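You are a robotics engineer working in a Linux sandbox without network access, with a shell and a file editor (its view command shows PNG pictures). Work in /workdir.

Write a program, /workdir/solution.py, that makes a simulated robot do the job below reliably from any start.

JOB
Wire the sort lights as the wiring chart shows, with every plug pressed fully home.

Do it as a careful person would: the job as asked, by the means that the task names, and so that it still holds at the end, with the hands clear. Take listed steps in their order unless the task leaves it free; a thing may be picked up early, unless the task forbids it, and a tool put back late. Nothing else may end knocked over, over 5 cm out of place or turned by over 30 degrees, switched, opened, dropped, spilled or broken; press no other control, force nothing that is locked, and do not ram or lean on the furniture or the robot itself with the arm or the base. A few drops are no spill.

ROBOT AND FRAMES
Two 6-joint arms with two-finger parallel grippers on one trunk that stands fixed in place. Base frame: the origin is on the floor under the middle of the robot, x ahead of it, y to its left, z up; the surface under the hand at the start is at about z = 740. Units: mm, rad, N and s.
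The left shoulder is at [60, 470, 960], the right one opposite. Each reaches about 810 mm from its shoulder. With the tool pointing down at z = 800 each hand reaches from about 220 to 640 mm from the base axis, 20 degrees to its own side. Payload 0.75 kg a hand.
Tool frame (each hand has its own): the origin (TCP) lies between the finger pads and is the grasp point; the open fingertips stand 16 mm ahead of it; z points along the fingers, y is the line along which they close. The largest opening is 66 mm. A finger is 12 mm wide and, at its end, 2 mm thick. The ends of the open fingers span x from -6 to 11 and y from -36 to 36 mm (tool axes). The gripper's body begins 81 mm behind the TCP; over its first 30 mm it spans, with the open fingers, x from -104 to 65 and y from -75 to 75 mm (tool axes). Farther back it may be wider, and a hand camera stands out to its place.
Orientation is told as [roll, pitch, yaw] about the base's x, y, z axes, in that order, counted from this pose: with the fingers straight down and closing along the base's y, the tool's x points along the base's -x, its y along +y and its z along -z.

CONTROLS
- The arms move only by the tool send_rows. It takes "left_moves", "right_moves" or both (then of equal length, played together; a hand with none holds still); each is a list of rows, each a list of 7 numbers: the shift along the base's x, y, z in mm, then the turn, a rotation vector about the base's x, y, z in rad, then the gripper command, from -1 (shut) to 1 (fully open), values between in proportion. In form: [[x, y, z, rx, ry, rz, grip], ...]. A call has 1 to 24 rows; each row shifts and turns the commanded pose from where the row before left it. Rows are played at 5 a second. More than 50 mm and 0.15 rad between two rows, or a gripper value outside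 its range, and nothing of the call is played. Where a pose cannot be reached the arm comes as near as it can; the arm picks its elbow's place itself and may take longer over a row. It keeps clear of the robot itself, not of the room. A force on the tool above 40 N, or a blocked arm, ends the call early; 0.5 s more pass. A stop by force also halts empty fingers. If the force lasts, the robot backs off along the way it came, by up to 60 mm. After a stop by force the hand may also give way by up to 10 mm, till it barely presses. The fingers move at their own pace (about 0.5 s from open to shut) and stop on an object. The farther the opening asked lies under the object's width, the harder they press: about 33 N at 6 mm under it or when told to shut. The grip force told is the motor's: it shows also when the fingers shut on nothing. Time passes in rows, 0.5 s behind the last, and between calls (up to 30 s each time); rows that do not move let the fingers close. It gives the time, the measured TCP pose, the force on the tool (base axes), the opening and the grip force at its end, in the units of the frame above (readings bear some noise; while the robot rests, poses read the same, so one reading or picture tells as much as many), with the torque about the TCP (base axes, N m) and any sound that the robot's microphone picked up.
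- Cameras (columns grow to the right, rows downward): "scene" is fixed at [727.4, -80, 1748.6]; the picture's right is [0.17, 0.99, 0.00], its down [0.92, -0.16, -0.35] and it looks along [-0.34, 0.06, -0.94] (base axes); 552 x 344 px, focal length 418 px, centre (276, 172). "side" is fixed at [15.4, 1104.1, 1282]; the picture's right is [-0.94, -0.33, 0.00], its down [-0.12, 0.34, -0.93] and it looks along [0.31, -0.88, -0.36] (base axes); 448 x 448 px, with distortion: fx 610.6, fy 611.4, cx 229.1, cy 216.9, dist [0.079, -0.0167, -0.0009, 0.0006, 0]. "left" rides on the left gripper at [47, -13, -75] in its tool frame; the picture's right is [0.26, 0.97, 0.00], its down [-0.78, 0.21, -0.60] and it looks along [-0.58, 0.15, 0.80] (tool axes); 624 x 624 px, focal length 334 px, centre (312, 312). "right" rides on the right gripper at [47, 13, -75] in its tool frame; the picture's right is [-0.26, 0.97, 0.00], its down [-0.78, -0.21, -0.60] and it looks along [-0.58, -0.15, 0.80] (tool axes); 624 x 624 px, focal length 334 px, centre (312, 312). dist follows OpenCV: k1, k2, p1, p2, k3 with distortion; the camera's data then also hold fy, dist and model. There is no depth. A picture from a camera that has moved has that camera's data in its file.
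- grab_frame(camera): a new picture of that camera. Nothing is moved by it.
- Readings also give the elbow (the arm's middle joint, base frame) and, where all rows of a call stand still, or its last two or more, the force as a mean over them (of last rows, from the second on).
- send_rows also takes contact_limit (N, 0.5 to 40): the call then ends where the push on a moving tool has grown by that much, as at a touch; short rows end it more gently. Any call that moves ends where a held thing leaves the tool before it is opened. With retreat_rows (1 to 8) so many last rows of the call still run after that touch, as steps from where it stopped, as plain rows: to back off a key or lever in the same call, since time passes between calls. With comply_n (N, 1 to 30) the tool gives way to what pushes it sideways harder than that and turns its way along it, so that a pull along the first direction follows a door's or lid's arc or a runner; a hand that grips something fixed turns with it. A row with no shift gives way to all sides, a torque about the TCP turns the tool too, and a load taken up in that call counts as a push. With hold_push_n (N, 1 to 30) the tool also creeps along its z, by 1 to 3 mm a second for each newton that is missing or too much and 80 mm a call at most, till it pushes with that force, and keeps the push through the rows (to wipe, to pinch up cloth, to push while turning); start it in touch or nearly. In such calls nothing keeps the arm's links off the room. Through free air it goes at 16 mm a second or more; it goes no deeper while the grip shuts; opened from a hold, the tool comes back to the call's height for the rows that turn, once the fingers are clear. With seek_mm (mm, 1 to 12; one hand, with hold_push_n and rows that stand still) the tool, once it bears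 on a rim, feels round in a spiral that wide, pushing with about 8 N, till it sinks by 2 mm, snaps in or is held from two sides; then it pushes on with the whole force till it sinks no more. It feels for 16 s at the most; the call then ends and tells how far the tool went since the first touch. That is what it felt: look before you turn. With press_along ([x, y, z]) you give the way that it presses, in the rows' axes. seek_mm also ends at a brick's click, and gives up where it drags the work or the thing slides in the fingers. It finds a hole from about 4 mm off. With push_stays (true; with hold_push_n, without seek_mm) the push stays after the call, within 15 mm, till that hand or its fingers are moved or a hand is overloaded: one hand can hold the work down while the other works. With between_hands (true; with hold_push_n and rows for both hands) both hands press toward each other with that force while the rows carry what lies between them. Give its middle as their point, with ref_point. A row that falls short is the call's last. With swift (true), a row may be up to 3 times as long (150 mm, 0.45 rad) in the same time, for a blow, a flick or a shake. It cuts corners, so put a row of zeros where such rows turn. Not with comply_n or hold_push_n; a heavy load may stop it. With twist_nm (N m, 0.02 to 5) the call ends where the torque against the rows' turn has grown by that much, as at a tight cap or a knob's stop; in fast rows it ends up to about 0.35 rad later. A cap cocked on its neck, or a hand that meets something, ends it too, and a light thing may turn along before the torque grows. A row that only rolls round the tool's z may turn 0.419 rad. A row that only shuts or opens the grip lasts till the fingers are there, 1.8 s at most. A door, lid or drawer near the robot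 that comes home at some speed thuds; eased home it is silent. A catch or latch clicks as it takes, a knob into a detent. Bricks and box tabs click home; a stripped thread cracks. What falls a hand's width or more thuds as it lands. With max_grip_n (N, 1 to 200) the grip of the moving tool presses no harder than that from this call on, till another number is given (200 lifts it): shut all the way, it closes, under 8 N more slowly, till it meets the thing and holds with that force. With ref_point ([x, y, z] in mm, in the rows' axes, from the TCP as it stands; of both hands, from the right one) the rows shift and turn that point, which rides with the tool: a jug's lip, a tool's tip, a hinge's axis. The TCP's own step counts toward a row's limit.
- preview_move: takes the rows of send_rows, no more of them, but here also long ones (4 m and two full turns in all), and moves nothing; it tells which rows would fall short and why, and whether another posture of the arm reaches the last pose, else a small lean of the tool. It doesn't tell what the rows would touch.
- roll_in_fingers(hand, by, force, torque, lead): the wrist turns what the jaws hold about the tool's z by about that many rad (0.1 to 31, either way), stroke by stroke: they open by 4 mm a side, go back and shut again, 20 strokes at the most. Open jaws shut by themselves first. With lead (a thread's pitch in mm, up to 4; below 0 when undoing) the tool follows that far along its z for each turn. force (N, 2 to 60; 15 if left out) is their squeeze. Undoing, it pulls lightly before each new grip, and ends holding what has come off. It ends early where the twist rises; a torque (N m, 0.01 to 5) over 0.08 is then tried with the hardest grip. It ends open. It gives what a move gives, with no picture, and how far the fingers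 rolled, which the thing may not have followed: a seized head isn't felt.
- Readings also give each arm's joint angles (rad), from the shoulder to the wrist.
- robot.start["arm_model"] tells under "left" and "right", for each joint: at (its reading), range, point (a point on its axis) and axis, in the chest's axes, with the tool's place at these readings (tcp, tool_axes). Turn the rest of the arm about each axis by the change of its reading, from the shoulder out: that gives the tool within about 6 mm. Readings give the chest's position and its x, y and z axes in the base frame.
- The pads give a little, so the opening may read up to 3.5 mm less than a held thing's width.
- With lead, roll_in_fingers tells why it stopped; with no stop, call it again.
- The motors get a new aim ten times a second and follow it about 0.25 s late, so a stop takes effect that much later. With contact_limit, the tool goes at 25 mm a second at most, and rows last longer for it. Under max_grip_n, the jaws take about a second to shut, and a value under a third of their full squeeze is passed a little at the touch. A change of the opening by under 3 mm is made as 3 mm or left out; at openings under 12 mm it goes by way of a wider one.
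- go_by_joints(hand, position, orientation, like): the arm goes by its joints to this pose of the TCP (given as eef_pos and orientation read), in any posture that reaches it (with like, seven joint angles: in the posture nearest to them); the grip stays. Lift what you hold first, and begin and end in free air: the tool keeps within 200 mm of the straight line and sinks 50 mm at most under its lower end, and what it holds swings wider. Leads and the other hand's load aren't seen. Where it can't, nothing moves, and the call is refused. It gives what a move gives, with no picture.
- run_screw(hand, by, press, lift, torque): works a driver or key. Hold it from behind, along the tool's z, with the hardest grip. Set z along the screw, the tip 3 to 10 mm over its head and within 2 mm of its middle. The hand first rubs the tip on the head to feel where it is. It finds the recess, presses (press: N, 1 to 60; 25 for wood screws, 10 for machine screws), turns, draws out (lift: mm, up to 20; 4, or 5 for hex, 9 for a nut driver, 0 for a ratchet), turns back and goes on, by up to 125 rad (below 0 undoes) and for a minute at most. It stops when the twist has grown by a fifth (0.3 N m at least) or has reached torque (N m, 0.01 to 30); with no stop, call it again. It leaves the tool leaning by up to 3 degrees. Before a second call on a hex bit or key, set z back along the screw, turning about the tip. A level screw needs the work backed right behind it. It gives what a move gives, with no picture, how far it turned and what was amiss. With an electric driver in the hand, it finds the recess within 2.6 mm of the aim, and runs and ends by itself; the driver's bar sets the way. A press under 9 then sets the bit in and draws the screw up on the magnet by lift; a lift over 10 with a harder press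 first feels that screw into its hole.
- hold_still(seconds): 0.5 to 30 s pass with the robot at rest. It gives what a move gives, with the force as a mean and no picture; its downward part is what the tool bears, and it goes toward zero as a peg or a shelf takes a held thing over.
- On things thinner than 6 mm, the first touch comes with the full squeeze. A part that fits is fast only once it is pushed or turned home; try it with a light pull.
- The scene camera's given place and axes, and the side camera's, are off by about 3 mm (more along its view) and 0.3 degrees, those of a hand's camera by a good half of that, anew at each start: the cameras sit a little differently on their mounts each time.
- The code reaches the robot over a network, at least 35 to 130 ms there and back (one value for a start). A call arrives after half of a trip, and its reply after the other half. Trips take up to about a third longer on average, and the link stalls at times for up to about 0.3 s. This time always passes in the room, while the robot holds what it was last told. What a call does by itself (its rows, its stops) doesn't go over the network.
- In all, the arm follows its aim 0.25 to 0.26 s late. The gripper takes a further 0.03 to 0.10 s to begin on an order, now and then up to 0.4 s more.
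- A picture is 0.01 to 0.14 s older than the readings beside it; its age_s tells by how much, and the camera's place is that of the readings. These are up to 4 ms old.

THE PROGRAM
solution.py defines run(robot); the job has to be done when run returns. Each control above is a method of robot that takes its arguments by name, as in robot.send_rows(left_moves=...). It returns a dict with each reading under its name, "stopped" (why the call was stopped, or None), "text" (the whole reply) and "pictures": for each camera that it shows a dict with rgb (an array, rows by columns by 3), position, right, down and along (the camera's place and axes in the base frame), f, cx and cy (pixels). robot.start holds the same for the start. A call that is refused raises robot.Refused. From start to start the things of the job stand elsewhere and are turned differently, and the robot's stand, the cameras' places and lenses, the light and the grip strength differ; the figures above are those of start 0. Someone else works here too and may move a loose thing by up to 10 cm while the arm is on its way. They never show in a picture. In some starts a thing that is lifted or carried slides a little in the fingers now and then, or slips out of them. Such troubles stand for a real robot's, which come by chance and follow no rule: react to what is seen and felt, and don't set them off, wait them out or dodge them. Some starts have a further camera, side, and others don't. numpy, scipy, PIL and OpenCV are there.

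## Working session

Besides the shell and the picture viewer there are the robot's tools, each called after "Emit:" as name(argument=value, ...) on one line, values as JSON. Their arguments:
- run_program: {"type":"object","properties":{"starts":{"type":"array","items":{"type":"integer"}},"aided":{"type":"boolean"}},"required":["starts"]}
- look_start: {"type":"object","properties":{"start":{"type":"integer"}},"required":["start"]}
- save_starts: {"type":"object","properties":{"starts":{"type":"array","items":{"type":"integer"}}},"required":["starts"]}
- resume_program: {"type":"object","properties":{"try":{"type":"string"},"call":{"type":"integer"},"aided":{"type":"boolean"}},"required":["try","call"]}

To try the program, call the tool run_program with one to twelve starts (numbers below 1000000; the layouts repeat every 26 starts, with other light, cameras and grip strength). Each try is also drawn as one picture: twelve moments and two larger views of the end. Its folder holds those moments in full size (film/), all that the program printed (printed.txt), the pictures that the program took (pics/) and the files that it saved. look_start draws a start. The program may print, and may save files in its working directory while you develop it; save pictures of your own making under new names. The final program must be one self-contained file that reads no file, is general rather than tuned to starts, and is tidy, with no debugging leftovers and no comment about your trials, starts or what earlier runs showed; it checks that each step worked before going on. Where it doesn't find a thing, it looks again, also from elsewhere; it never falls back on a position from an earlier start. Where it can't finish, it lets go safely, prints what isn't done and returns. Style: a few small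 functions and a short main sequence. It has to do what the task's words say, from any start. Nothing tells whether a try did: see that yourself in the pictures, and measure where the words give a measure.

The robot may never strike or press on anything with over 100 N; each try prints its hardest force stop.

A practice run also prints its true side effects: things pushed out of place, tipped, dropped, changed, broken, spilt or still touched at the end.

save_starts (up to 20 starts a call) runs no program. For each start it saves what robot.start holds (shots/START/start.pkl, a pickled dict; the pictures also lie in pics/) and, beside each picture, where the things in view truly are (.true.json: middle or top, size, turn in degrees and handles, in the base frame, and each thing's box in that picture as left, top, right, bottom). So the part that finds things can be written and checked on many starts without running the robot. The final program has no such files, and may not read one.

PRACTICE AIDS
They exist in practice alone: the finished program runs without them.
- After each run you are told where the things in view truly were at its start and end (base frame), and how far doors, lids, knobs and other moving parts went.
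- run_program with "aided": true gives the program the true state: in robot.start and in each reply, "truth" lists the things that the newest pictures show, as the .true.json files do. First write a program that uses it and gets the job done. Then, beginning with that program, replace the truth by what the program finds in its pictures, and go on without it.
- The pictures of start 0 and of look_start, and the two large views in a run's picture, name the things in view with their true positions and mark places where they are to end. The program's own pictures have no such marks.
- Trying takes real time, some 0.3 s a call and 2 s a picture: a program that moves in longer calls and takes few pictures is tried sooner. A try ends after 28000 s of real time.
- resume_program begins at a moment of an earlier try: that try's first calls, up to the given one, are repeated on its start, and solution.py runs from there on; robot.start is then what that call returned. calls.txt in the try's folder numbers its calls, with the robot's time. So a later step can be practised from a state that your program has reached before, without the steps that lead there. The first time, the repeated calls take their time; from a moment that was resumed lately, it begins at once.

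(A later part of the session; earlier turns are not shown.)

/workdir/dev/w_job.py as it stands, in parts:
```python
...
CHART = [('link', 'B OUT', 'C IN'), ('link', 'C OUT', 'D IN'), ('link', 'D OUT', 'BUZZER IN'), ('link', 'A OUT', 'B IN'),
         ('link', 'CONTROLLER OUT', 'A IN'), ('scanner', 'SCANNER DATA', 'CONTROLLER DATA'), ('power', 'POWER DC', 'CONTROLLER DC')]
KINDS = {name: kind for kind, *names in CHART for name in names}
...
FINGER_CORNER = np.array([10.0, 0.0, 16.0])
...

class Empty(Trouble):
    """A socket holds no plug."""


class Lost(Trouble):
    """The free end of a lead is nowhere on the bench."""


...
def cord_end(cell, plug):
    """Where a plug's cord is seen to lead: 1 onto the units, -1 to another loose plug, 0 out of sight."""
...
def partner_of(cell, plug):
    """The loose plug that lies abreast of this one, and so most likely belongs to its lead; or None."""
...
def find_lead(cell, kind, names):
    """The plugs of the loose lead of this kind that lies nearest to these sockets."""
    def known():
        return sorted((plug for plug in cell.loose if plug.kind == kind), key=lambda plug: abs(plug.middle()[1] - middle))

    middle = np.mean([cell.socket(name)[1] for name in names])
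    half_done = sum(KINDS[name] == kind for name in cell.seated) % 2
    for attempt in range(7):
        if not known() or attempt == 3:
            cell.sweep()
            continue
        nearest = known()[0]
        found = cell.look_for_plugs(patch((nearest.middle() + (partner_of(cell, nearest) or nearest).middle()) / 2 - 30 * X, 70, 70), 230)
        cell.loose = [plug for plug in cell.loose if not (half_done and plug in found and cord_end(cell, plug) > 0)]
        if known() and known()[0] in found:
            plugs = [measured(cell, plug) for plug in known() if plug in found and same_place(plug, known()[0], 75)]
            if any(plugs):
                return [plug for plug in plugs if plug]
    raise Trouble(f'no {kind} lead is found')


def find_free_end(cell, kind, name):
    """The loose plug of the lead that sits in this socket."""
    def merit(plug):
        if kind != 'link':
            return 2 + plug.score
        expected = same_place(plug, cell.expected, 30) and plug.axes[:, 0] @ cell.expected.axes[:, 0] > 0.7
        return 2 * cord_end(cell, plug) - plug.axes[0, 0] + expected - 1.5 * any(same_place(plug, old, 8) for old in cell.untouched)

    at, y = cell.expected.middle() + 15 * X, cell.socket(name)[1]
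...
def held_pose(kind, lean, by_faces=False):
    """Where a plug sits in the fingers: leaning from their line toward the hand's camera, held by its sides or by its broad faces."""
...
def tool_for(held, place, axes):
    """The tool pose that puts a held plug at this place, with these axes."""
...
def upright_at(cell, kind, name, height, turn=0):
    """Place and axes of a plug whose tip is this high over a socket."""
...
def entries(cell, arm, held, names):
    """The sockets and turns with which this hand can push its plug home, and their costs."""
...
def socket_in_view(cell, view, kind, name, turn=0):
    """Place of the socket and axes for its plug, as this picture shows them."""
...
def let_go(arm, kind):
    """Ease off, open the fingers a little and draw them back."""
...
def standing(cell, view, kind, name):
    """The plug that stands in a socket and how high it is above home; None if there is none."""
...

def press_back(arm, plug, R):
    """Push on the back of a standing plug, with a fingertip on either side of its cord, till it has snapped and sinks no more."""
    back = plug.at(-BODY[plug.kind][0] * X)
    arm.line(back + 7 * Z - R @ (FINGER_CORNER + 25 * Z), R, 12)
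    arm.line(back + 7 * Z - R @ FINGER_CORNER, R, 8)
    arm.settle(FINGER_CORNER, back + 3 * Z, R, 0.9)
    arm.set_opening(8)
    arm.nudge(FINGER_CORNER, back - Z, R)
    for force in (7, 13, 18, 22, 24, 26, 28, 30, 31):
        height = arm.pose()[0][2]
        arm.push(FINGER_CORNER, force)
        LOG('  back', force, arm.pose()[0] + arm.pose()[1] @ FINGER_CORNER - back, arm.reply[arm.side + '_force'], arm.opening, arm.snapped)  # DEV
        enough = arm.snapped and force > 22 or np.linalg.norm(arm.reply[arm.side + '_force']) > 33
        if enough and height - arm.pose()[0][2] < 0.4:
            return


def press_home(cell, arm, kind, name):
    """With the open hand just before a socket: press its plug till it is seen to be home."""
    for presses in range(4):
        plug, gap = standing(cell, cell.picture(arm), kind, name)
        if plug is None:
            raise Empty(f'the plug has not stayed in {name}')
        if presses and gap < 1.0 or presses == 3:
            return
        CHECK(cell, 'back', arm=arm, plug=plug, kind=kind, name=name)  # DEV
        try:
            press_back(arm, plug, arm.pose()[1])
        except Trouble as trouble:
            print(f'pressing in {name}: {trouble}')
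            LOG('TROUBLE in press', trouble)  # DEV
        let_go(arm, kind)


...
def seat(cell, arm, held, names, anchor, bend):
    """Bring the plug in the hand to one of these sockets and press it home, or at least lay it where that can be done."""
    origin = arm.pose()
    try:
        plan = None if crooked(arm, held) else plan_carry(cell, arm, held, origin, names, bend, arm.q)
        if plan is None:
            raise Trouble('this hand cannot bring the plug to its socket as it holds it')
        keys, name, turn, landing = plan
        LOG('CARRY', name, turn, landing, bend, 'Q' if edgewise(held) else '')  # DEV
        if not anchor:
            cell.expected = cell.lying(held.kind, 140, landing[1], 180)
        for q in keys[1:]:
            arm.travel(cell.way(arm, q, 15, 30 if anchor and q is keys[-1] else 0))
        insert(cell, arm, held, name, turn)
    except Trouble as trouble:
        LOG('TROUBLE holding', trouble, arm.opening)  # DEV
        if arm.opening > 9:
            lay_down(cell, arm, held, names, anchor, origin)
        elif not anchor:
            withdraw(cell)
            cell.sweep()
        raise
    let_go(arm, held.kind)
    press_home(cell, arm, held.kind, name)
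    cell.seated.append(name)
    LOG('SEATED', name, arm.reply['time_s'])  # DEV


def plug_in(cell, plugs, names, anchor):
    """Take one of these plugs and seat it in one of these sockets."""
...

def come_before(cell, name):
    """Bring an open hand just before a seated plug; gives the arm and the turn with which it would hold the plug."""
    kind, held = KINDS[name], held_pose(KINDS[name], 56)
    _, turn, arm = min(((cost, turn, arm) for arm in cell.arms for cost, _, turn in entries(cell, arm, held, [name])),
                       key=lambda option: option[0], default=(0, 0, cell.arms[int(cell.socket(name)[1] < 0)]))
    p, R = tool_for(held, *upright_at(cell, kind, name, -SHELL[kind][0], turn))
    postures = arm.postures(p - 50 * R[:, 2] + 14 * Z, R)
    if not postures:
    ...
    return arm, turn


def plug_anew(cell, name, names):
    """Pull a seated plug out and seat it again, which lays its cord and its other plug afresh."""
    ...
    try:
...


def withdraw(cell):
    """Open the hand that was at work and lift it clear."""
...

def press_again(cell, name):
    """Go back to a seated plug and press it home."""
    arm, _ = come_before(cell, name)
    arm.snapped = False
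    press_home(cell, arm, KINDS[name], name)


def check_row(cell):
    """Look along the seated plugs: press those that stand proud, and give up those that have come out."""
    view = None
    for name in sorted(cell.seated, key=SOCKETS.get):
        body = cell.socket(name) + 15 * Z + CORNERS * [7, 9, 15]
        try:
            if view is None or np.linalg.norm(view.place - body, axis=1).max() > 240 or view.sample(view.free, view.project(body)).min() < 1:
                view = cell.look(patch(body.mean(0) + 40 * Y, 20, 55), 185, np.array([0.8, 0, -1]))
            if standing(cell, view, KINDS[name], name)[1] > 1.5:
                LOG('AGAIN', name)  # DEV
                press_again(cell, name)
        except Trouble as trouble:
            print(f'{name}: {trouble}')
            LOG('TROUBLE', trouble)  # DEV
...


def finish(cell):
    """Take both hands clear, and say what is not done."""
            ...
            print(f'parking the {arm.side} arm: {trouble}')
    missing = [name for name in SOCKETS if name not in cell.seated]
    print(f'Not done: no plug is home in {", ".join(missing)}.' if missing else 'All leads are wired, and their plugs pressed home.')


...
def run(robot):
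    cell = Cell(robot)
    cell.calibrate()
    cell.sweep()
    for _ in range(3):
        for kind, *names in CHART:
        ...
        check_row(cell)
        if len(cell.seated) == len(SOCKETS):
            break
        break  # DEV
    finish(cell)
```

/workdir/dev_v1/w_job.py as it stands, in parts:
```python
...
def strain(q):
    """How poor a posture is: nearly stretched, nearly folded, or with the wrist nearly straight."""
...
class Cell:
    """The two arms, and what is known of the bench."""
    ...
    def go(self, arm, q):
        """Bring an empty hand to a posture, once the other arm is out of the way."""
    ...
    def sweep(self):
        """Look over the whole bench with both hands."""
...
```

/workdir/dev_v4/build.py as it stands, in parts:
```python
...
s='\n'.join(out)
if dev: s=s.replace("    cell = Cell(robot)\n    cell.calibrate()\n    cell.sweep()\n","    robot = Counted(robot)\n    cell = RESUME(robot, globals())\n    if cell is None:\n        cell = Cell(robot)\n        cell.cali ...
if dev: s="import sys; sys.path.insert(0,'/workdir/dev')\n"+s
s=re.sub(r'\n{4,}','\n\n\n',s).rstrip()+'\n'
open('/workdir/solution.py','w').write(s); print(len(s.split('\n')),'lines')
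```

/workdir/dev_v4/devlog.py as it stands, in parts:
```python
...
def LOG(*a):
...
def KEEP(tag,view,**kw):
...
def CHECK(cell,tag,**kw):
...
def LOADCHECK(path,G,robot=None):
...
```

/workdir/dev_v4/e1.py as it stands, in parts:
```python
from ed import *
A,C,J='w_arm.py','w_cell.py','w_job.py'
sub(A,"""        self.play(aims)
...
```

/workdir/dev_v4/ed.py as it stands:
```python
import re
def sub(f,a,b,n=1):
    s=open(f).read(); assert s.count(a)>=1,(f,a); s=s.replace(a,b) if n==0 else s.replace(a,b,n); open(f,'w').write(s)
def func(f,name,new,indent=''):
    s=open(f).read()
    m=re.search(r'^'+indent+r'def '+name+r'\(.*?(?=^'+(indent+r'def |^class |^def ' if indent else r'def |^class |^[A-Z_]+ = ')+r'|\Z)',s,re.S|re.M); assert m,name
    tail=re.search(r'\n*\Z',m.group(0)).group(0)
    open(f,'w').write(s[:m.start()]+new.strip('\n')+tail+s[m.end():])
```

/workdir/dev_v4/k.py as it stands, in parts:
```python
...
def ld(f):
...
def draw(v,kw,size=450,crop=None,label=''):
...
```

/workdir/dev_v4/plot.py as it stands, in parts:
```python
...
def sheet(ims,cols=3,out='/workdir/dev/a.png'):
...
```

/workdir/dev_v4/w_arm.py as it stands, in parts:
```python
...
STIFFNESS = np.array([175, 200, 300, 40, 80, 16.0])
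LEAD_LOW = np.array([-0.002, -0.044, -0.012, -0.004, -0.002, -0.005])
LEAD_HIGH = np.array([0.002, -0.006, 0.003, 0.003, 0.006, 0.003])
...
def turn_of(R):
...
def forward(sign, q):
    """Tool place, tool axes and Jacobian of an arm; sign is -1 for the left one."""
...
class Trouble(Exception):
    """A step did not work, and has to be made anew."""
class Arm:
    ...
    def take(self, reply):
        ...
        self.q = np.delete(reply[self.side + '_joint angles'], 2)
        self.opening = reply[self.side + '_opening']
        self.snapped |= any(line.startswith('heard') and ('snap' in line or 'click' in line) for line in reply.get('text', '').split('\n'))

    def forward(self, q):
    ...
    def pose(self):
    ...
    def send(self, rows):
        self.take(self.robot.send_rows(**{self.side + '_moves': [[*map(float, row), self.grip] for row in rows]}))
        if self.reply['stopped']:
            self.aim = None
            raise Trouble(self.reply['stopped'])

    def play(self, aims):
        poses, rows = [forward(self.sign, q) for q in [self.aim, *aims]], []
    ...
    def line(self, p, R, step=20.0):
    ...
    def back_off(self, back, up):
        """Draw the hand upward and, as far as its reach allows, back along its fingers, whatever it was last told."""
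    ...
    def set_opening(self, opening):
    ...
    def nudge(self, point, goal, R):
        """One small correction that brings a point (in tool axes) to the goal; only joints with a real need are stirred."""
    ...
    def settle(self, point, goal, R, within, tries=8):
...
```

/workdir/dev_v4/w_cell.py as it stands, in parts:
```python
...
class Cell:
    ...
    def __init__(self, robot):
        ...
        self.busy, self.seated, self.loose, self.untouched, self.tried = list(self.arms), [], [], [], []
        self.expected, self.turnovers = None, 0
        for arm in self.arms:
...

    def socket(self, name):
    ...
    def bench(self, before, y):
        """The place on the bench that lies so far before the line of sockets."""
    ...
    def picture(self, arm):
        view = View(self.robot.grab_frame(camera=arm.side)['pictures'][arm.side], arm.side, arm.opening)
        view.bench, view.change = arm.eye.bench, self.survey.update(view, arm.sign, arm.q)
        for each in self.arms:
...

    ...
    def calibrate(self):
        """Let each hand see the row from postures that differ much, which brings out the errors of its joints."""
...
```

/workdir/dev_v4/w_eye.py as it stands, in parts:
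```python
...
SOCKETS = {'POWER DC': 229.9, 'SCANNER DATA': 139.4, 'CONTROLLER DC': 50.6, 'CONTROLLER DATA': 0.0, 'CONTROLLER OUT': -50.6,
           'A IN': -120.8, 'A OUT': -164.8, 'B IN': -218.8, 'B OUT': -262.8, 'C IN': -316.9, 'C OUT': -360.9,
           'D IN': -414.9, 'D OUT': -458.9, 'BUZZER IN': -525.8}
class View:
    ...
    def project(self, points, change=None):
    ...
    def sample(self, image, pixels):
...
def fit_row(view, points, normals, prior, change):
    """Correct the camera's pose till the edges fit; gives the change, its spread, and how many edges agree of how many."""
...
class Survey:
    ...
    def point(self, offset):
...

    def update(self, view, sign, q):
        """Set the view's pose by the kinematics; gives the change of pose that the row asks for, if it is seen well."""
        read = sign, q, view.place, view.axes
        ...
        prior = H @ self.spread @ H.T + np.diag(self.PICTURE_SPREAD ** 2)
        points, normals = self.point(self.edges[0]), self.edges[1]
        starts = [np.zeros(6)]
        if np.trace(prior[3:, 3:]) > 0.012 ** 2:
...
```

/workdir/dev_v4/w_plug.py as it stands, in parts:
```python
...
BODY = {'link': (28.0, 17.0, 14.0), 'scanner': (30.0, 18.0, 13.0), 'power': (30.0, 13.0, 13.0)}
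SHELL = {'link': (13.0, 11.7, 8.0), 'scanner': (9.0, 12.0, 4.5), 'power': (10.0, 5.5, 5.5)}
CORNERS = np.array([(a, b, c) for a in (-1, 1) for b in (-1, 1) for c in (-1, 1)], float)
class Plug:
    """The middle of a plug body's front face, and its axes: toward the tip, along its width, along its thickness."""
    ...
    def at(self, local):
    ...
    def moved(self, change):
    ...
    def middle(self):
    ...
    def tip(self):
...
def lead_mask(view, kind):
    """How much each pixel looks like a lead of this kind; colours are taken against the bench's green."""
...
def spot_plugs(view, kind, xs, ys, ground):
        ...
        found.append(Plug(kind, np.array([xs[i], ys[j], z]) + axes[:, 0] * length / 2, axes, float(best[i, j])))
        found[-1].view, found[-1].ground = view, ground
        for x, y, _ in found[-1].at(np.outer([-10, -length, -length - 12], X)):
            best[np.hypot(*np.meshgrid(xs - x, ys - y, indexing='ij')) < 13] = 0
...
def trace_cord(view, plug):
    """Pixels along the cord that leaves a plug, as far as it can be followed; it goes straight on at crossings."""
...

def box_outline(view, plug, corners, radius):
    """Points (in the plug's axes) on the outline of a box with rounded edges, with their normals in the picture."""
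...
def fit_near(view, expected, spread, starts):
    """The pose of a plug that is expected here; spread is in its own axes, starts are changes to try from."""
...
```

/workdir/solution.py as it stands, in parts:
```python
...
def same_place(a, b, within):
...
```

View /workdir/dev/a.png

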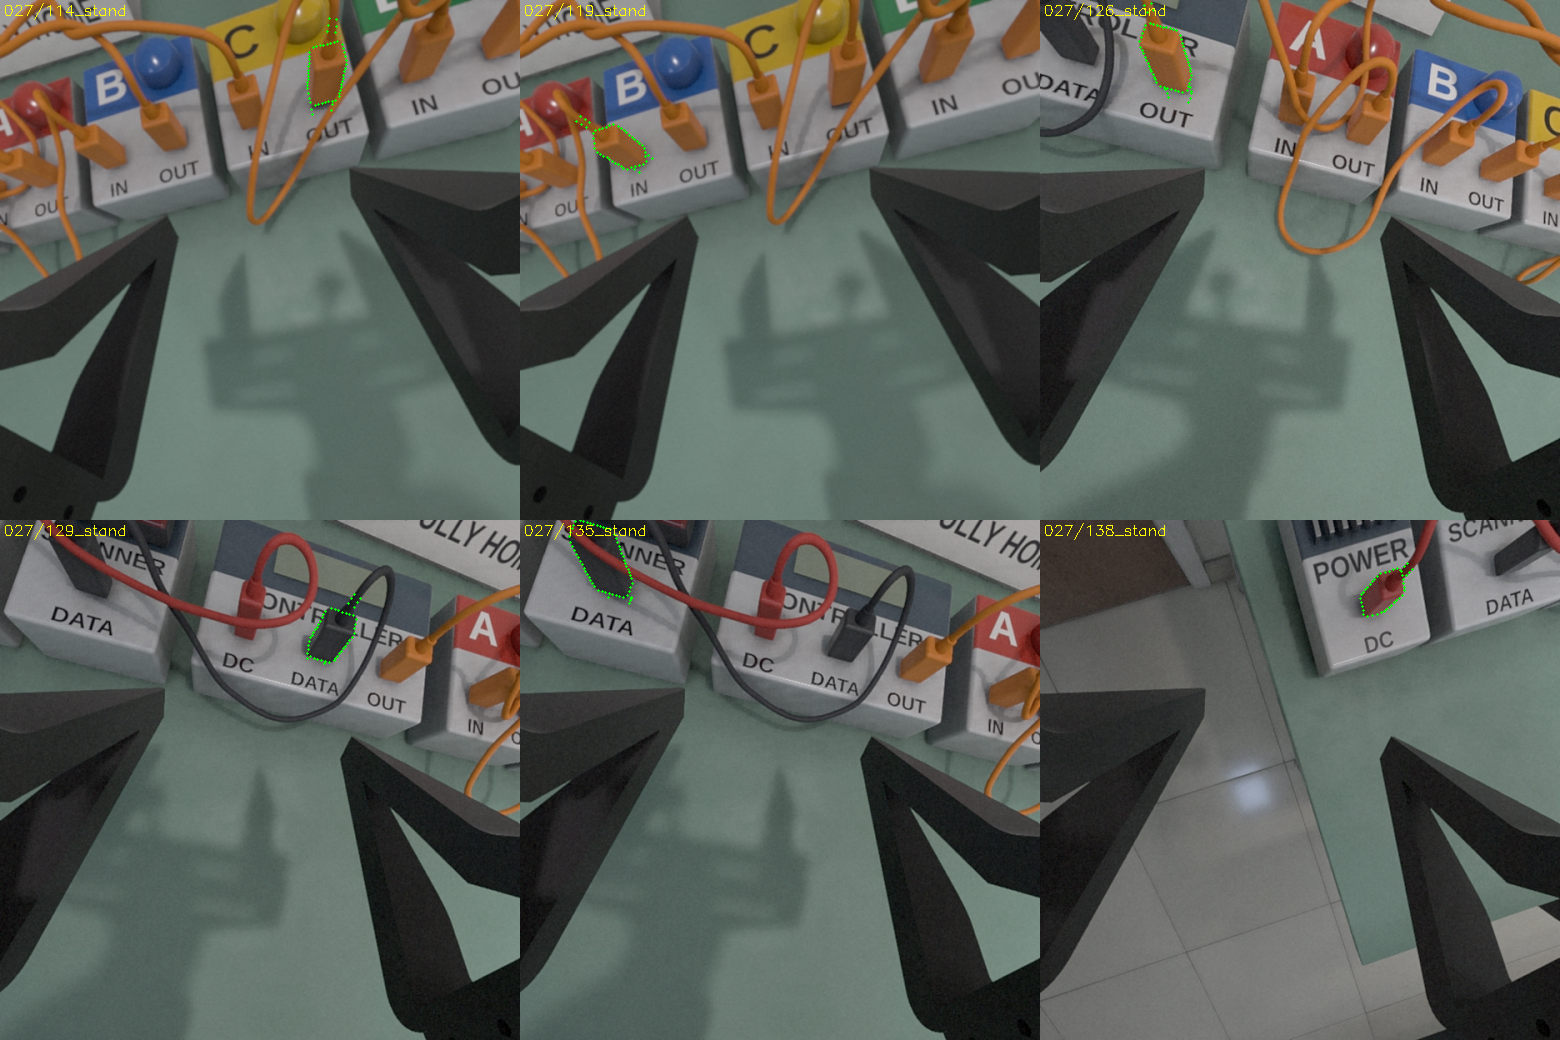

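```bash
cd /workdir/dev && cat > t_reg.py <<'E'
from k import *
import re,devlog
from multiprocessing import Pool
G=globals()
def cases(run):
    # stand views of plugs known to be home
    seated=[]; out=[]; final=False; last=None; snap=False; chk=None
    for l in open(run+'/log.txt',errors='ignore'):
        if l.startswith('CHECK'):
            chk=l.split()[1]; final|='final' in l
            if 'hover' in l: snap=False
        if l.startswith(('  probe','  back')) and l.strip().endswith('True'): snap=True
        if l.startswith('KEEP') and 'stand' in l: last=int(l.split()[1])
        if l.startswith('standing'):
            name=re.match(r'standing (.*?) -?\d',l)[1]; err=np.array(re.findall(r'\[([^\]]*)\]',l)[0].split(),float)
            if snap or final: out.append((run,last,name,list(set(seated+[name])),final,err,chk))
        if l.startswith('SEATED'): seated.append(' '.join(l.split()[1:-1]))
    return out
cache={}
def one(c):
    run,n,name,seated,final,err,chk=c
    f=glob.glob(f'{run}/check/{int(chk):04d}_*')[0]
    if f not in cache: cache.clear(); cache[f]=devlog.LOADCHECK(f,G)[1]
    cell=cache[f]
    _,v,kw=ld(glob.glob(f'{run}/keep/{n:03d}_*')[0]); res=[err]
    s=cell.survey; prior=np.diag(np.r_[[1.2]*3,[0.006]*3]**2); P,N=s.point(s.edges[0]),s.edges[1]; info=[]
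    for mode in (0,1,2):
        keep=np.ones(len(P),bool)
        if mode>=1: keep=np.min([np.linalg.norm(P-cell.socket(k),axis=1) for k in seated],0)>12
        free=v.free
        if mode==2:
            cover=np.maximum(lead_mask(v,'link'),lead_mask(v,'power'))>.5
            keep&=v.sample(cv2.dilate(cover.astype(np.uint8),np.ones((5,5))),v.project(P))==0
        ch,sp,agree,shown=fit_row(v,P[keep],N[keep],prior,np.zeros(6)); v.change=ch
        p,gap=standing(cell,v,KINDS[name],name)
        res.append(p.place-socket_in_view(cell,v,KINDS[name],name)[0] if p else np.full(3,np.nan)); info+=[agree,shown]
    return np.r_[final,v.axes[2,2],np.ravel(res),info]
if __name__=='__main__':
    cs=[c for r in sorted(glob.glob('/workdir/runs/02[67]*')) for c in cases(r)]; print(len(cs))
    R=np.array(Pool(2).map(one,cs,8)); pickle.dump((cs,R),open('reg.pkl','wb'))
    for fin in (0,1):
        r=R[R[:,0]==fin]; print('final',fin,len(r))
        for m in range(4):
            e=r[:,2+3*m:5+3*m]; print(m,'gap',np.nanpercentile(e[:,2],[1,5,50,95,99]).round(1),'lat',np.nanpercentile(np.hypot(e[:,0],e[:,1]),[50,90,99]).round(1), '' if not m else np.percentile(r[:,12+2*m]/np.maximum(r[:,13+2*m],1),[2,10,50,90]).round(2))
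E
time python3 t_reg.py
```

```text
617
final 0 303
0 gap [-1.8 -1.4 -0.2  1.5  2.4] lat [0.5 1.  1.8] 
1 gap [-1.7 -1.3 -0.2  1.   2.3] lat [0.5 1.  1.5] [0.33 0.38 0.5  0.62]
2 gap [-1.7 -1.4 -0.3  0.9  2.3] lat [0.5 1.  1.5] [0.4  0.49 0.63 0.76]
3 gap [-1.8 -1.4 -0.3  0.9  2.3] lat [0.5 1.  1.4] [0.48 0.55 0.7  0.83]
final 1 314
0 gap [-2.  -1.1  0.6  3.   4.7] lat [0.6 1.6 2.8] 
1 gap [-1.7 -1.1  0.6  2.5  4. ] lat [0.5 1.1 2.1] [0.29 0.36 0.42 0.51]
2 gap [-1.7 -1.3  0.4  2.4  3.7] lat [0.6 1.2 2. ] [0.4  0.47 0.68 0.79]
3 gap [-1.7 -1.3  0.5  2.5  3.7] lat [0.5 1.2 2.1] [0.39 0.57 0.73 0.9 ]
real	2m17.319s
user	4m15.449s
sys	0m6.207s
```

```bash
cd /workdir/dev && cat > e2.py <<'E'
from ed import *
func('w_arm.py','push','''
    def push(self, point, force, aside=0 * X):
        """Aim the joints so that the hand bears down, or pulls up, with this force at a point (in tool axes), and leans aside with that one."""
        _, R, J = self.forward(self.q)
        way, load = np.linalg.lstsq(J, np.r_[-Z, 0 * Z], rcond=1e-4)[0] * np.sign(force), aside - force * Z
        edge = (LEAD_LOW + LEAD_HIGH) / 2 + (LEAD_HIGH - LEAD_LOW) / 2 * np.tanh(way / 5e-4)
        aim = self.q + edge + J.T @ np.r_[load, np.cross(R @ point, load)] / 1000 / STIFFNESS
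        self.play([(self.aim + aim) / 2, aim])
''','    ')
sub('w_arm.py',"""        self.opening = reply[self.side + '_opening']
""","""        self.opening, self.force = reply[self.side + '_opening'], np.linalg.norm(reply[self.side + '_force'])
        [LOG('HEARD', line) for line in reply.get('text', '').split('\\n') if line.startswith('heard')]  # DEV
""")
sub('w_eye.py','''    def update(self, view, sign, q):
''','''    def update(self, view, sign, q, filled):
''')
sub('w_eye.py','''        points, normals = self.point(self.edges[0]), self.edges[1]
''','''        bare = np.all([np.linalg.norm(self.edges[0] - y * Y, axis=1) > 12 for y in [9999, *map(SOCKETS.get, filled)]], 0)
        points, normals = self.point(self.edges[0][bare]), self.edges[1][bare]
''')
sub('w_cell.py',"self.survey.update(view, arm.sign, arm.q)","self.survey.update(view, arm.sign, arm.q, self.seated)")
sub('w_cell.py',"self.expected, self.turnovers = None, 0","self.home, self.expected, self.turnovers = set(), None, 0")
func('w_job.py','press_back','''
def press_back(arm, plug, R):
    """Push on the back of a standing plug, with a fingertip on either side of its cord; one that does not snap is rocked free."""
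    back = plug.at(-BODY[plug.kind][0] * X)
    arm.line(back + 7 * Z - R @ (FINGER_CORNER + 25 * Z), R, 12)
    arm.line(back + 7 * Z - R @ FINGER_CORNER, R, 8)
    arm.settle(FINGER_CORNER, back + 3 * Z, R, 0.9)
    arm.set_opening(8)
    arm.nudge(FINGER_CORNER, back - Z, R)
    for force in (7, 13, 18, 22, 24, 26, 28, 30, 31):
        height = arm.pose()[0][2]
        arm.push(FINGER_CORNER, force)
        LOG('  back', force, arm.pose()[0] + arm.pose()[1] @ FINGER_CORNER - back, arm.reply[arm.side + '_force'], arm.opening, arm.snapped)  # DEV
        if (arm.snapped and force > 22 or arm.force > 32) and height - arm.pose()[0][2] < 0.4:
            break
    for size, way in itertools.product((4, 8), (Y, -Y, X, -X)):
        snapped = arm.snapped
        arm.push(FINGER_CORNER, force - 2 * (arm.force > 32), size * way * (not snapped))
        LOG('  rock', size * way, arm.pose()[0] + arm.pose()[1] @ FINGER_CORNER - back, arm.reply[arm.side + '_force'], arm.opening, arm.snapped)  # DEV
        if snapped:
            return
''')
E
python3 e2.py; python3 build.py; echo "027_start22 173" > resume.txt; cat > after.py <<'E'
cell.home=set()
press_back(arm, plug, arm.pose()[1]); let_go(arm,kind); standing(cell,cell.picture(arm),kind,name)
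END=1
E
cat > st6.py <<'E'
import sys,glob,re,numpy as np
from collections import Counter
for pat in sys.argv[1:]:
  for r in sorted(glob.glob(f'/workdir/runs/{pat}*')):
    out=[]; snap=True
    for l in open(r+'/log.txt',errors='ignore'):
        if l.startswith('CHECK') and 'hover' in l: snap=False; n=0
        if l.startswith('CHECK') and 'back' in l and not snap: n+=1
        if l.startswith(('  probe','  back','  rock')) and l.strip().endswith('True') and not snap:
            snap=True; f=re.findall(r'\[([^\]]*)\]',l)[-1].split(','); t=l.split()
            out.append(('p'+l.split(']')[1].split()[0] if t[0]=='probe' else 'R' if t[0]=='rock' else t[1])+"'"*max(n-1,0))
        if l.startswith('SEATED') and not snap: out.append('NONE')
    print(r[-11:],*out)
E
python3 st6.py 026 027
```

```text
1468 lines
026_start10 13 18 13 7 7 18 7 13 24 18 13 7 13 13'
026_start11 p14 13 26 13 18 7 13 18 18 13 7 7 13 7
026_start12 18 p11 7 p14 18 13 p14 18 7 p17 p14 18 p17 p17 p17 13 18
026_start14 7 13 24 p17 13 26 22 13 7 13 p19 p14 p19 7
026_start15 13 13 13 18 18 p17 13 22 18 p14 p14 p14 p11 p17
026_start16 13 13 18 26 18 13 p17 p17 13 p14 p14 p14 22 7
027_start17 28 18 18' 13 31 13 18 13 13 13 p17 p14 p17 p17
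027_start18 26 7 18 18 28 7 13 24 13 p19 p14 24 p19 13
027_start19 18 13 13 18 28 p14 7 p14 13 13 p17 26 NONE p17
027_start20 18 p17 24 7 13 7 13 13 13 13 p14 p14 p19 13
027_start21 p14 p14 24 22 22 13 22 22 18 7 p17 p17 p14 p14
027_start22 22 13 NONE 13 18' 13 18 p14 18 18 13 p17 13 13
027_start23 13 13 18 18 18 13 22 13 13 13 p17 p17 p17 p17
027_start24 p11 13 13 p17 13 13 p19 18 13 p19 p14 p14 28 18
027_start33 13 18 13 13 26' 13 28 24 13 13 13 7 p14 p17 p17
027_start51 13 7 13 13 26 13 13 18 13 13 p14 18 p14 p14
```

Emit:
resume_program(try="027_start22", call=173)

```text
start 22: the program ran to its end; ended at 230 s after 21 calls; force stops 0; side effects: none; picture: runs/029_start22/film.png
truly, at the start (base frame, mm): power lead middle [341.0, 213.0, 744.0]; power plug middle [411.0, 293.0, 746.0], turned -55.0 degrees; power plug middle [440.0, 251.0, 746.0], turned -55.0 degrees; scanner lead middle [318.0, 90.0, 743.0]; scanner plug middle [420.0, 64.0, 746.0], turned -119.0 degrees; scanner plug middle [394.0, 18.0, 746.0], turned -119.0 degrees; link lead middle [380.0, 427.0, 743.0]; link plug middle [484.0, 455.0, 747.0], turned -89.0 degrees; link plug middle [485.0, 403.0, 747.0], turned -89.0 degrees; link lead middle [324.0, 170.0, 744.0]; link plug middle [432.0, 173.0, 747.0], turned -102.0 degrees; link plug middle [420.0, 122.0, 747.0], turned -102.0 degrees; link lead middle [370.0, -103.0, 743.0]; link plug middle [472.0, -68.0, 747.0], turned -84.0 degrees; link plug middle [477.0, -119.0, 747.0], turned -84.0 degrees; link lead middle [288.0, -162.0, 743.0]
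truly, at the end (base frame, mm): power lead middle [341.0, 213.0, 744.0]; power plug middle [411.0, 293.0, 746.0], turned -55.0 degrees; power plug middle [440.0, 251.0, 746.0], turned -55.0 degrees; scanner lead middle [318.0, 90.0, 743.0]; scanner plug middle [420.0, 64.0, 746.0], turned -119.0 degrees; scanner plug middle [394.0, 18.0, 746.0], turned -119.0 degrees; link lead middle [380.0, 427.0, 743.0]; link plug middle [484.0, 455.0, 747.0], turned -89.0 degrees; link plug middle [485.0, 403.0, 747.0], turned -89.0 degrees; link lead middle [324.0, 170.0, 744.0]; link plug middle [432.0, 173.0, 747.0], turned -102.0 degrees; link plug middle [420.0, 122.0, 747.0], turned -102.0 degrees; link lead middle [586.0, -50.0, 837.0]; link plug middle [555.0, -124.0, 794.0], turned 90.0 degrees; link plug middle [555.0, -71.0, 794.0], turned 90.0 degrees; link lead middle [529.0, -97.0, 816.0]
```

```bash
cd /workdir && grep -a "back\|rock\|standing\|HEARD" runs/029_start22/log.txt | cut -c1-170
```

```text
RESUMED 027_start22 173 back
  back 7 [0.39 0.42 -0.63] [-0.5, -0.2, 9.4] 8.20 False
  back 13 [0.59 0.08 -1.43] [-0.4, -0.6, 16.1] 8.20 False
  back 18 [0.46 -0.29 -1.80] [-1.0, -0.7, 22.5] 8.60 False
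  back 22 [0.38 -0.65 -2.38] [2.4, 0.5, 26.2] 8.60 False
  back 24 [0.44 -0.78 -2.39] [3.8, 0.2, 29.5] 8.60 False
  back 26 [0.61 -0.74 -2.55] [2.9, 0.8, 33.6] 8.20 False
  rock [0.00 4.00 0.00] [0.09 -0.20 -3.34] [3.0, -4.7, 25.9] 8.60 False
  rock [-0.00 -4.00 -0.00] [0.17 -0.36 -3.33] [4.9, 7.4, 31.5] 8.20 False
  rock [4.00 0.00 0.00] [0.28 -0.24 -3.43] [-0.7, -2.0, 27.6] 8.20 False
  rock [-4.00 -0.00 -0.00] [0.31 -0.43 -3.51] [3.3, -1.9, 35.6] 8.20 False
HEARD heard: snap
  rock [0.0 8.0 0.0] [-2.8 3.4 -6.4] [-3.7, -10.1, 31.7] 8.20 True
  rock [-0.0 -8.0 -0.0] [-2.6 2.1 -6.6] [0.6, -1.4, 33.0] 7.40 True
standing C OUT 0.60 1.00 [-0.22 0.24 -0.48] [1.42 -0.81 0.29]
```

```bash
cd /workdir/dev && cat > e3.py <<'E'
from ed import *
sub('w_job.py',"itertools.product((4, 8), (Y, -Y, X, -X))","itertools.product((6, 10), (Y, -Y, X, -X))")
func('w_job.py','standing','''
def standing(cell, view, name):
    """The plug that stands in a socket and how high it is above home; None if there is none."""
    kind = KINDS[name]
    socket, axes = socket_in_view(cell, view, kind, name)
    plug = fit_near(view, Plug(kind, socket + 2 * Z, axes), np.array([6, 0.8, 0.6, 0.05, 0.05, 0.03]), [(rise, 0, 0, 0, 0, 0) for rise in (2, -2, -6)])
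    filled = view.sample(lead_mask(view, kind), view.project(plug.middle() + CORNERS * [4, 3, 9])).mean()
    KEEP('stand', view, plug=plug)  # DEV
    LOG('standing', name, plug.score, filled, plug.place - socket, np.degrees(turn_of(axes.T @ plug.axes)))  # DEV
    return (plug, plug.place[2] - socket[2]) if filled > 0.5 else (None, np.inf)
''')
func('w_job.py','press_home','''
def press_home(cell, arm, name):
    """With the open hand just before a socket: press its plug till it has been heard to snap and is seen to be home."""
    cell.home.discard(name)
    for presses in range(5):
        plug, gap = standing(cell, cell.picture(arm), name)
        if plug is None:
            cell.seated.remove(name)
            raise Trouble(f'the plug has not stayed in {name}')
        if presses and arm.snapped and gap < 0.5 + 0.7 * presses:
            cell.home.add(name)
        if name in cell.home or presses == 4:
            return
        CHECK(cell, 'back', arm=arm, plug=plug, name=name)  # DEV
        try:
            press_back(arm, plug, arm.pose()[1])
        except Trouble as trouble:
            print(f'pressing in {name}: {trouble}')
            LOG('TROUBLE in press', trouble)  # DEV
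        let_go(arm, plug.kind)
''')
sub('w_job.py','''    let_go(arm, held.kind)
    press_home(cell, arm, held.kind, name)
    cell.seated.append(name)
    LOG('SEATED', name, arm.reply['time_s'])  # DEV
''','''    cell.seated.append(name)
    let_go(arm, held.kind)
    press_home(cell, arm, name)
    LOG('SEATED', name, arm.reply['time_s'], *['PROUD'] * (name not in cell.home))  # DEV
''')
sub('w_job.py','''class Empty(Trouble):
    """A socket holds no plug."""


''','')
func('w_job.py','come_before','''
def come_before(cell, name, distance):
    """Bring an open hand so far before a seated plug; gives the arm and the turn with which it would hold the plug."""
    kind, held = KINDS[name], held_pose(KINDS[name], 56)
    _, turn, arm = min(((cost, turn, arm) for arm in cell.arms for cost, _, turn in entries(cell, arm, held, [name])),
                       key=lambda option: option[0], default=(0, 0, cell.arms[int(cell.socket(name)[1] < 0)]))
    p, R = tool_for(held, *upright_at(cell, kind, name, -SHELL[kind][0], turn))
    postures = arm.postures(p - distance * R[:, 2] + 14 * Z, R)
    if not postures:
        raise Trouble(f'no hand reaches {name}')
    cell.go(arm, min(postures, key=lambda q: strain(q) + 0.2 * np.abs(q - arm.q).sum()))
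    if abs(arm.opening - BODY[kind][1] - 13) > 5:
        arm.set_opening(BODY[kind][1] + 13)
    return arm, turn
''')
func('w_job.py','plug_anew','''
def pull_out(arm, held, p, R):
    """Take a seated plug in this pose, and pull till it is out."""
    arm.line(p - 16 * R[:, 2], R, 8)
    arm.settle(0 * Z, p - 12 * R[:, 2], R, 1.0, 4)
    arm.line(p, R, 4)
    arm.set_opening(0)
    for force, way in zip(range(6, 47, 2), itertools.cycle((Y, X, -Y, -X))):
        arm.push(held.tip(), -force, 3 * way * (force > 20))
        LOG('  pull', force, arm.pose()[0] - p, arm.reply[arm.side + '_force'], arm.opening)  # DEV
        if arm.pose()[0][2] > p[2] + SHELL[held.kind][0]:
            return
    raise Trouble('the plug does not come out')


def plug_anew(cell, name):
    """Pull a seated plug out and seat it again; that also lays its lead's other plug afresh, if this is loose."""
    LOG('ANEW', name)  # DEV
    arm, turn = come_before(cell, name, 50)
    view, held = cell.picture(arm), held_pose(KINDS[name], 56)
    cell.home.discard(name)
    if standing(cell, view, name)[0] is None:
        cell.seated.remove(name)
        raise Trouble(f'the plug has not stayed in {name}')
    pull_out(arm, held, *tool_for(held, *socket_in_view(cell, view, held.kind, name, turn)))
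    cell.seated.remove(name)
    seat(cell, arm, held, *progress(cell, next(names for _, *names in CHART if name in names)), 0)
''')
func('w_job.py','connect','''
def progress(cell, names):
    """Those of a lead's sockets that are still empty, and the one that is not."""
    return [name for name in names if name not in cell.seated], next((name for name in names if name in cell.seated), None)


def connect(cell, kind, names):
    """Put the two plugs of one lead into these sockets."""
    failures = 0
    for _ in range(24):
        waiting, anchor = progress(cell, names)
        if not waiting:
            return
        CHECK(cell, 'step')  # DEV
        try:
            if anchor and failures >= 7:
                failures = 0
                plug_anew(cell, anchor)
            else:
                plug_in(cell, find_free_end(cell, kind, anchor) if anchor else find_lead(cell, kind, names), waiting, anchor)
            failures = 0
        except Trouble as trouble:
            failures += 7 if isinstance(trouble, Lost) else 1
            recover(cell, ' - '.join(names), trouble)
            if isinstance(trouble, Lost) and not anchor:
                return
''')
sub('w_job.py',"raise Trouble(f'no {kind} lead is found')","raise Lost(f'no {kind} lead is found')")
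sub('w_job.py','"""The free end of a lead is nowhere on the bench."""','"""A plug is found nowhere on the bench."""')
func('w_job.py','withdraw','''
def recover(cell, task, trouble):
    """Say what went wrong, open the hand that was at work and lift it clear."""
    print(f'{task}: {trouble}')
    LOG('TROUBLE', trouble)  # DEV
    for arm in cell.busy:
        try:
            arm.set_opening(max(arm.opening, 32))
            if arm.pose()[0][2] < 900:
                arm.back_off(35, 40)
        except Trouble as further:
            print(f'lifting the {arm.side} hand: {further}')
''')
sub('w_job.py','''        elif not anchor:
            withdraw(cell)
            cell.sweep()
        raise
''','''        elif not anchor:
            cell.loose = [plug for plug in cell.loose if plug.kind != held.kind]
        raise
''')
func('w_job.py','press_again','''
def press_again(cell, name):
    """Go back to a seated plug and press it home; if it will not go, plug it in anew."""
    LOG('AGAIN', name)  # DEV
    arm, _ = come_before(cell, name, 50)
    arm.snapped = name in cell.home and standing(cell, cell.picture(arm), name)[1] < 2.5
    press_home(cell, arm, name)
    if name not in cell.home:
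        plug_anew(cell, name)
''')
func('w_job.py','check_row','''
def check_row(cell):
    """Look along the seated plugs, and see to those that are not home."""
    view, faced = None, np.inf
    for name in sorted(cell.seated, key=SOCKETS.get):
        try:
            if abs(SOCKETS[name] - faced) > 60 or view.sample(view.free, view.project(cell.socket(name) + 15 * Z + CORNERS * [7, 9, 15])).min() < 1:
                view, faced = cell.picture(come_before(cell, name, 100)[0]), SOCKETS[name]
            if standing(cell, view, name)[1] > 2 or name not in cell.home:
                press_again(cell, name)
        except Trouble as trouble:
            recover(cell, name, trouble)
''')
sub('w_job.py',"missing = [name for name in SOCKETS if name not in cell.seated]","missing = [name for name in SOCKETS if name not in cell.home]")
sub('w_job.py',"""        if len(cell.seated) == len(SOCKETS):
            break
        break  # DEV
""","""        if len(cell.home) == len(SOCKETS):
            break
""")
sub('w_job.py',"""    cell = Cell(robot)
    cell.calibrate()
    cell.sweep()
""","""    cell = Cell(robot)
    survey_bench(cell)
""")
sub('w_job.py','''def finish(cell):''','''def survey_bench(cell):
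    """Learn the errors of the arms, and where the leads lie."""
    for step in (cell.calibrate, cell.sweep):
        for _ in range(3):
            try:
                step()
                break
            except Trouble as trouble:
                recover(cell, 'looking over the bench', trouble)


def finish(cell):''')
sub('build.py','''"    cell = Cell(robot)\\n    cell.calibrate()\\n    cell.sweep()\\n"''','''"    cell = Cell(robot)\\n    survey_bench(cell)\\n"''')
sub('build.py','''        cell.calibrate()\\n        cell.sweep()\\n"''','''        survey_bench(cell)\\n"''')
sub('w_plug.py','''        found[-1].view, found[-1].ground = view, ground
''','''        found[-1] = cord_behind(view, found[-1])
        found[-1].view, found[-1].ground = view, ground
''')
sub('w_plug.py','''def box_outline(''','''def cord_behind(view, plug):
    """The plug, turned end for end if a cord leaves only what was taken for its front."""
    turned = plug.moved(np.r_[0 * X, np.pi * Z])
    return turned if len(trace_cord(view, plug)) < 5 and len(trace_cord(view, turned)) > 11 else plug


def box_outline(''')
E
python3 e3.py && python3 build.py && grep -n "withdraw\|Empty" w_*.py; cat > t_flip.py <<'E'
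from k import *
ims=[]; n=0
for f in sorted(glob.glob('/workdir/runs/02[67]*/keep/*look*')):
    tag,v,kw=ld(f)
    for p in kw['plugs']:
        n+=1
        if cord_behind(v,p) is not p:
            u=v.project(p.middle()).astype(int); ims.append(draw(v,{'plugs':[p]},260,(u[0]-65,u[1]-65,130),f.split('/')[-3][-7:]+' '+os.path.basename(f)[:3]))
print(n,len(ims)); sheet(ims[:24],6)
E
time python3 t_flip.py
```

```text
1487 lines
1595 13
real	0m17.171s
user	0m15.728s
sys	0m0.807s
```

View /workdir/dev/a.png

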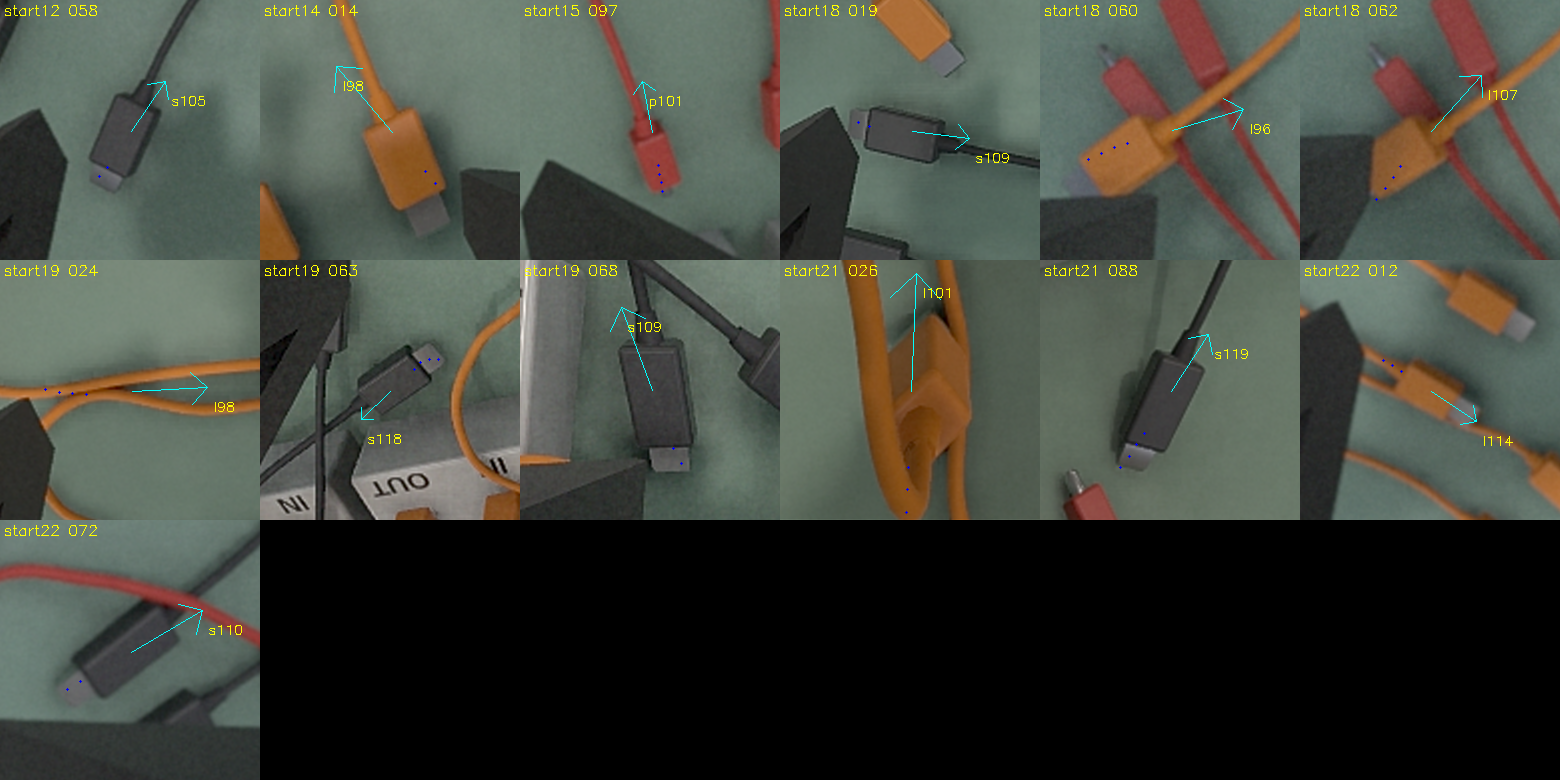

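```bash
cd /workdir/dev && python3 - <<'E'
from ed import *
sub('w_job.py',"""        return 2 * cord_end(cell, plug) - plug.axes[0, 0] + expected - 1.5 * any(same_place(plug, old, 8) for old in cell.untouched)
""","""        unmoved, paired = any(same_place(plug, old, 8) for old in cell.untouched), partner_of(cell, plug) is not None
        return 2 * cord_end(cell, plug) - plug.axes[0, 0] + expected - 1.5 * unmoved - paired
""")
sub('w_arm.py',"""        self.take(self.robot.send_rows(**{self.side + '_moves': [[*map(float, row), self.grip] for row in rows]}))
""","""        try:
            self.take(self.robot.send_rows(**{self.side + '_moves': [[*map(float, row), self.grip] for row in rows]}))
        except self.robot.Refused as refusal:
            self.aim = None
            raise Trouble(str(refusal))
""")
E
rm -f after.py; python3 build.py; cat ../runs/02[67]*/log.txt | grep -a "^standing" | sed 's/standing [A-Z ]* //' | awk '{print $2}' | sort -n | head -12 | tr '\n' ' '; cat > t_smoke.py <<'E'
import os; os.environ['OFFLINE']='1'
import ast,sys
src=open('/workdir/solution.py').read(); ast.parse(src)
import subprocess
print(subprocess.run([sys.executable,'-m','pyflakes','/workdir/solution.py'],capture_output=True,text=True).stdout[:600])
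E
python3 t_smoke.py; df -h /workdir | tail -1; du -sh /workdir/runs
```

```text
1492 lines
0.62 0.64 0.73 0.75 0.77 0.77 0.80 0.82 0.84 0.84 0.88 0.88 
/dev/vda        252G   18G   64G  22% /
16G	/workdir/runs
```

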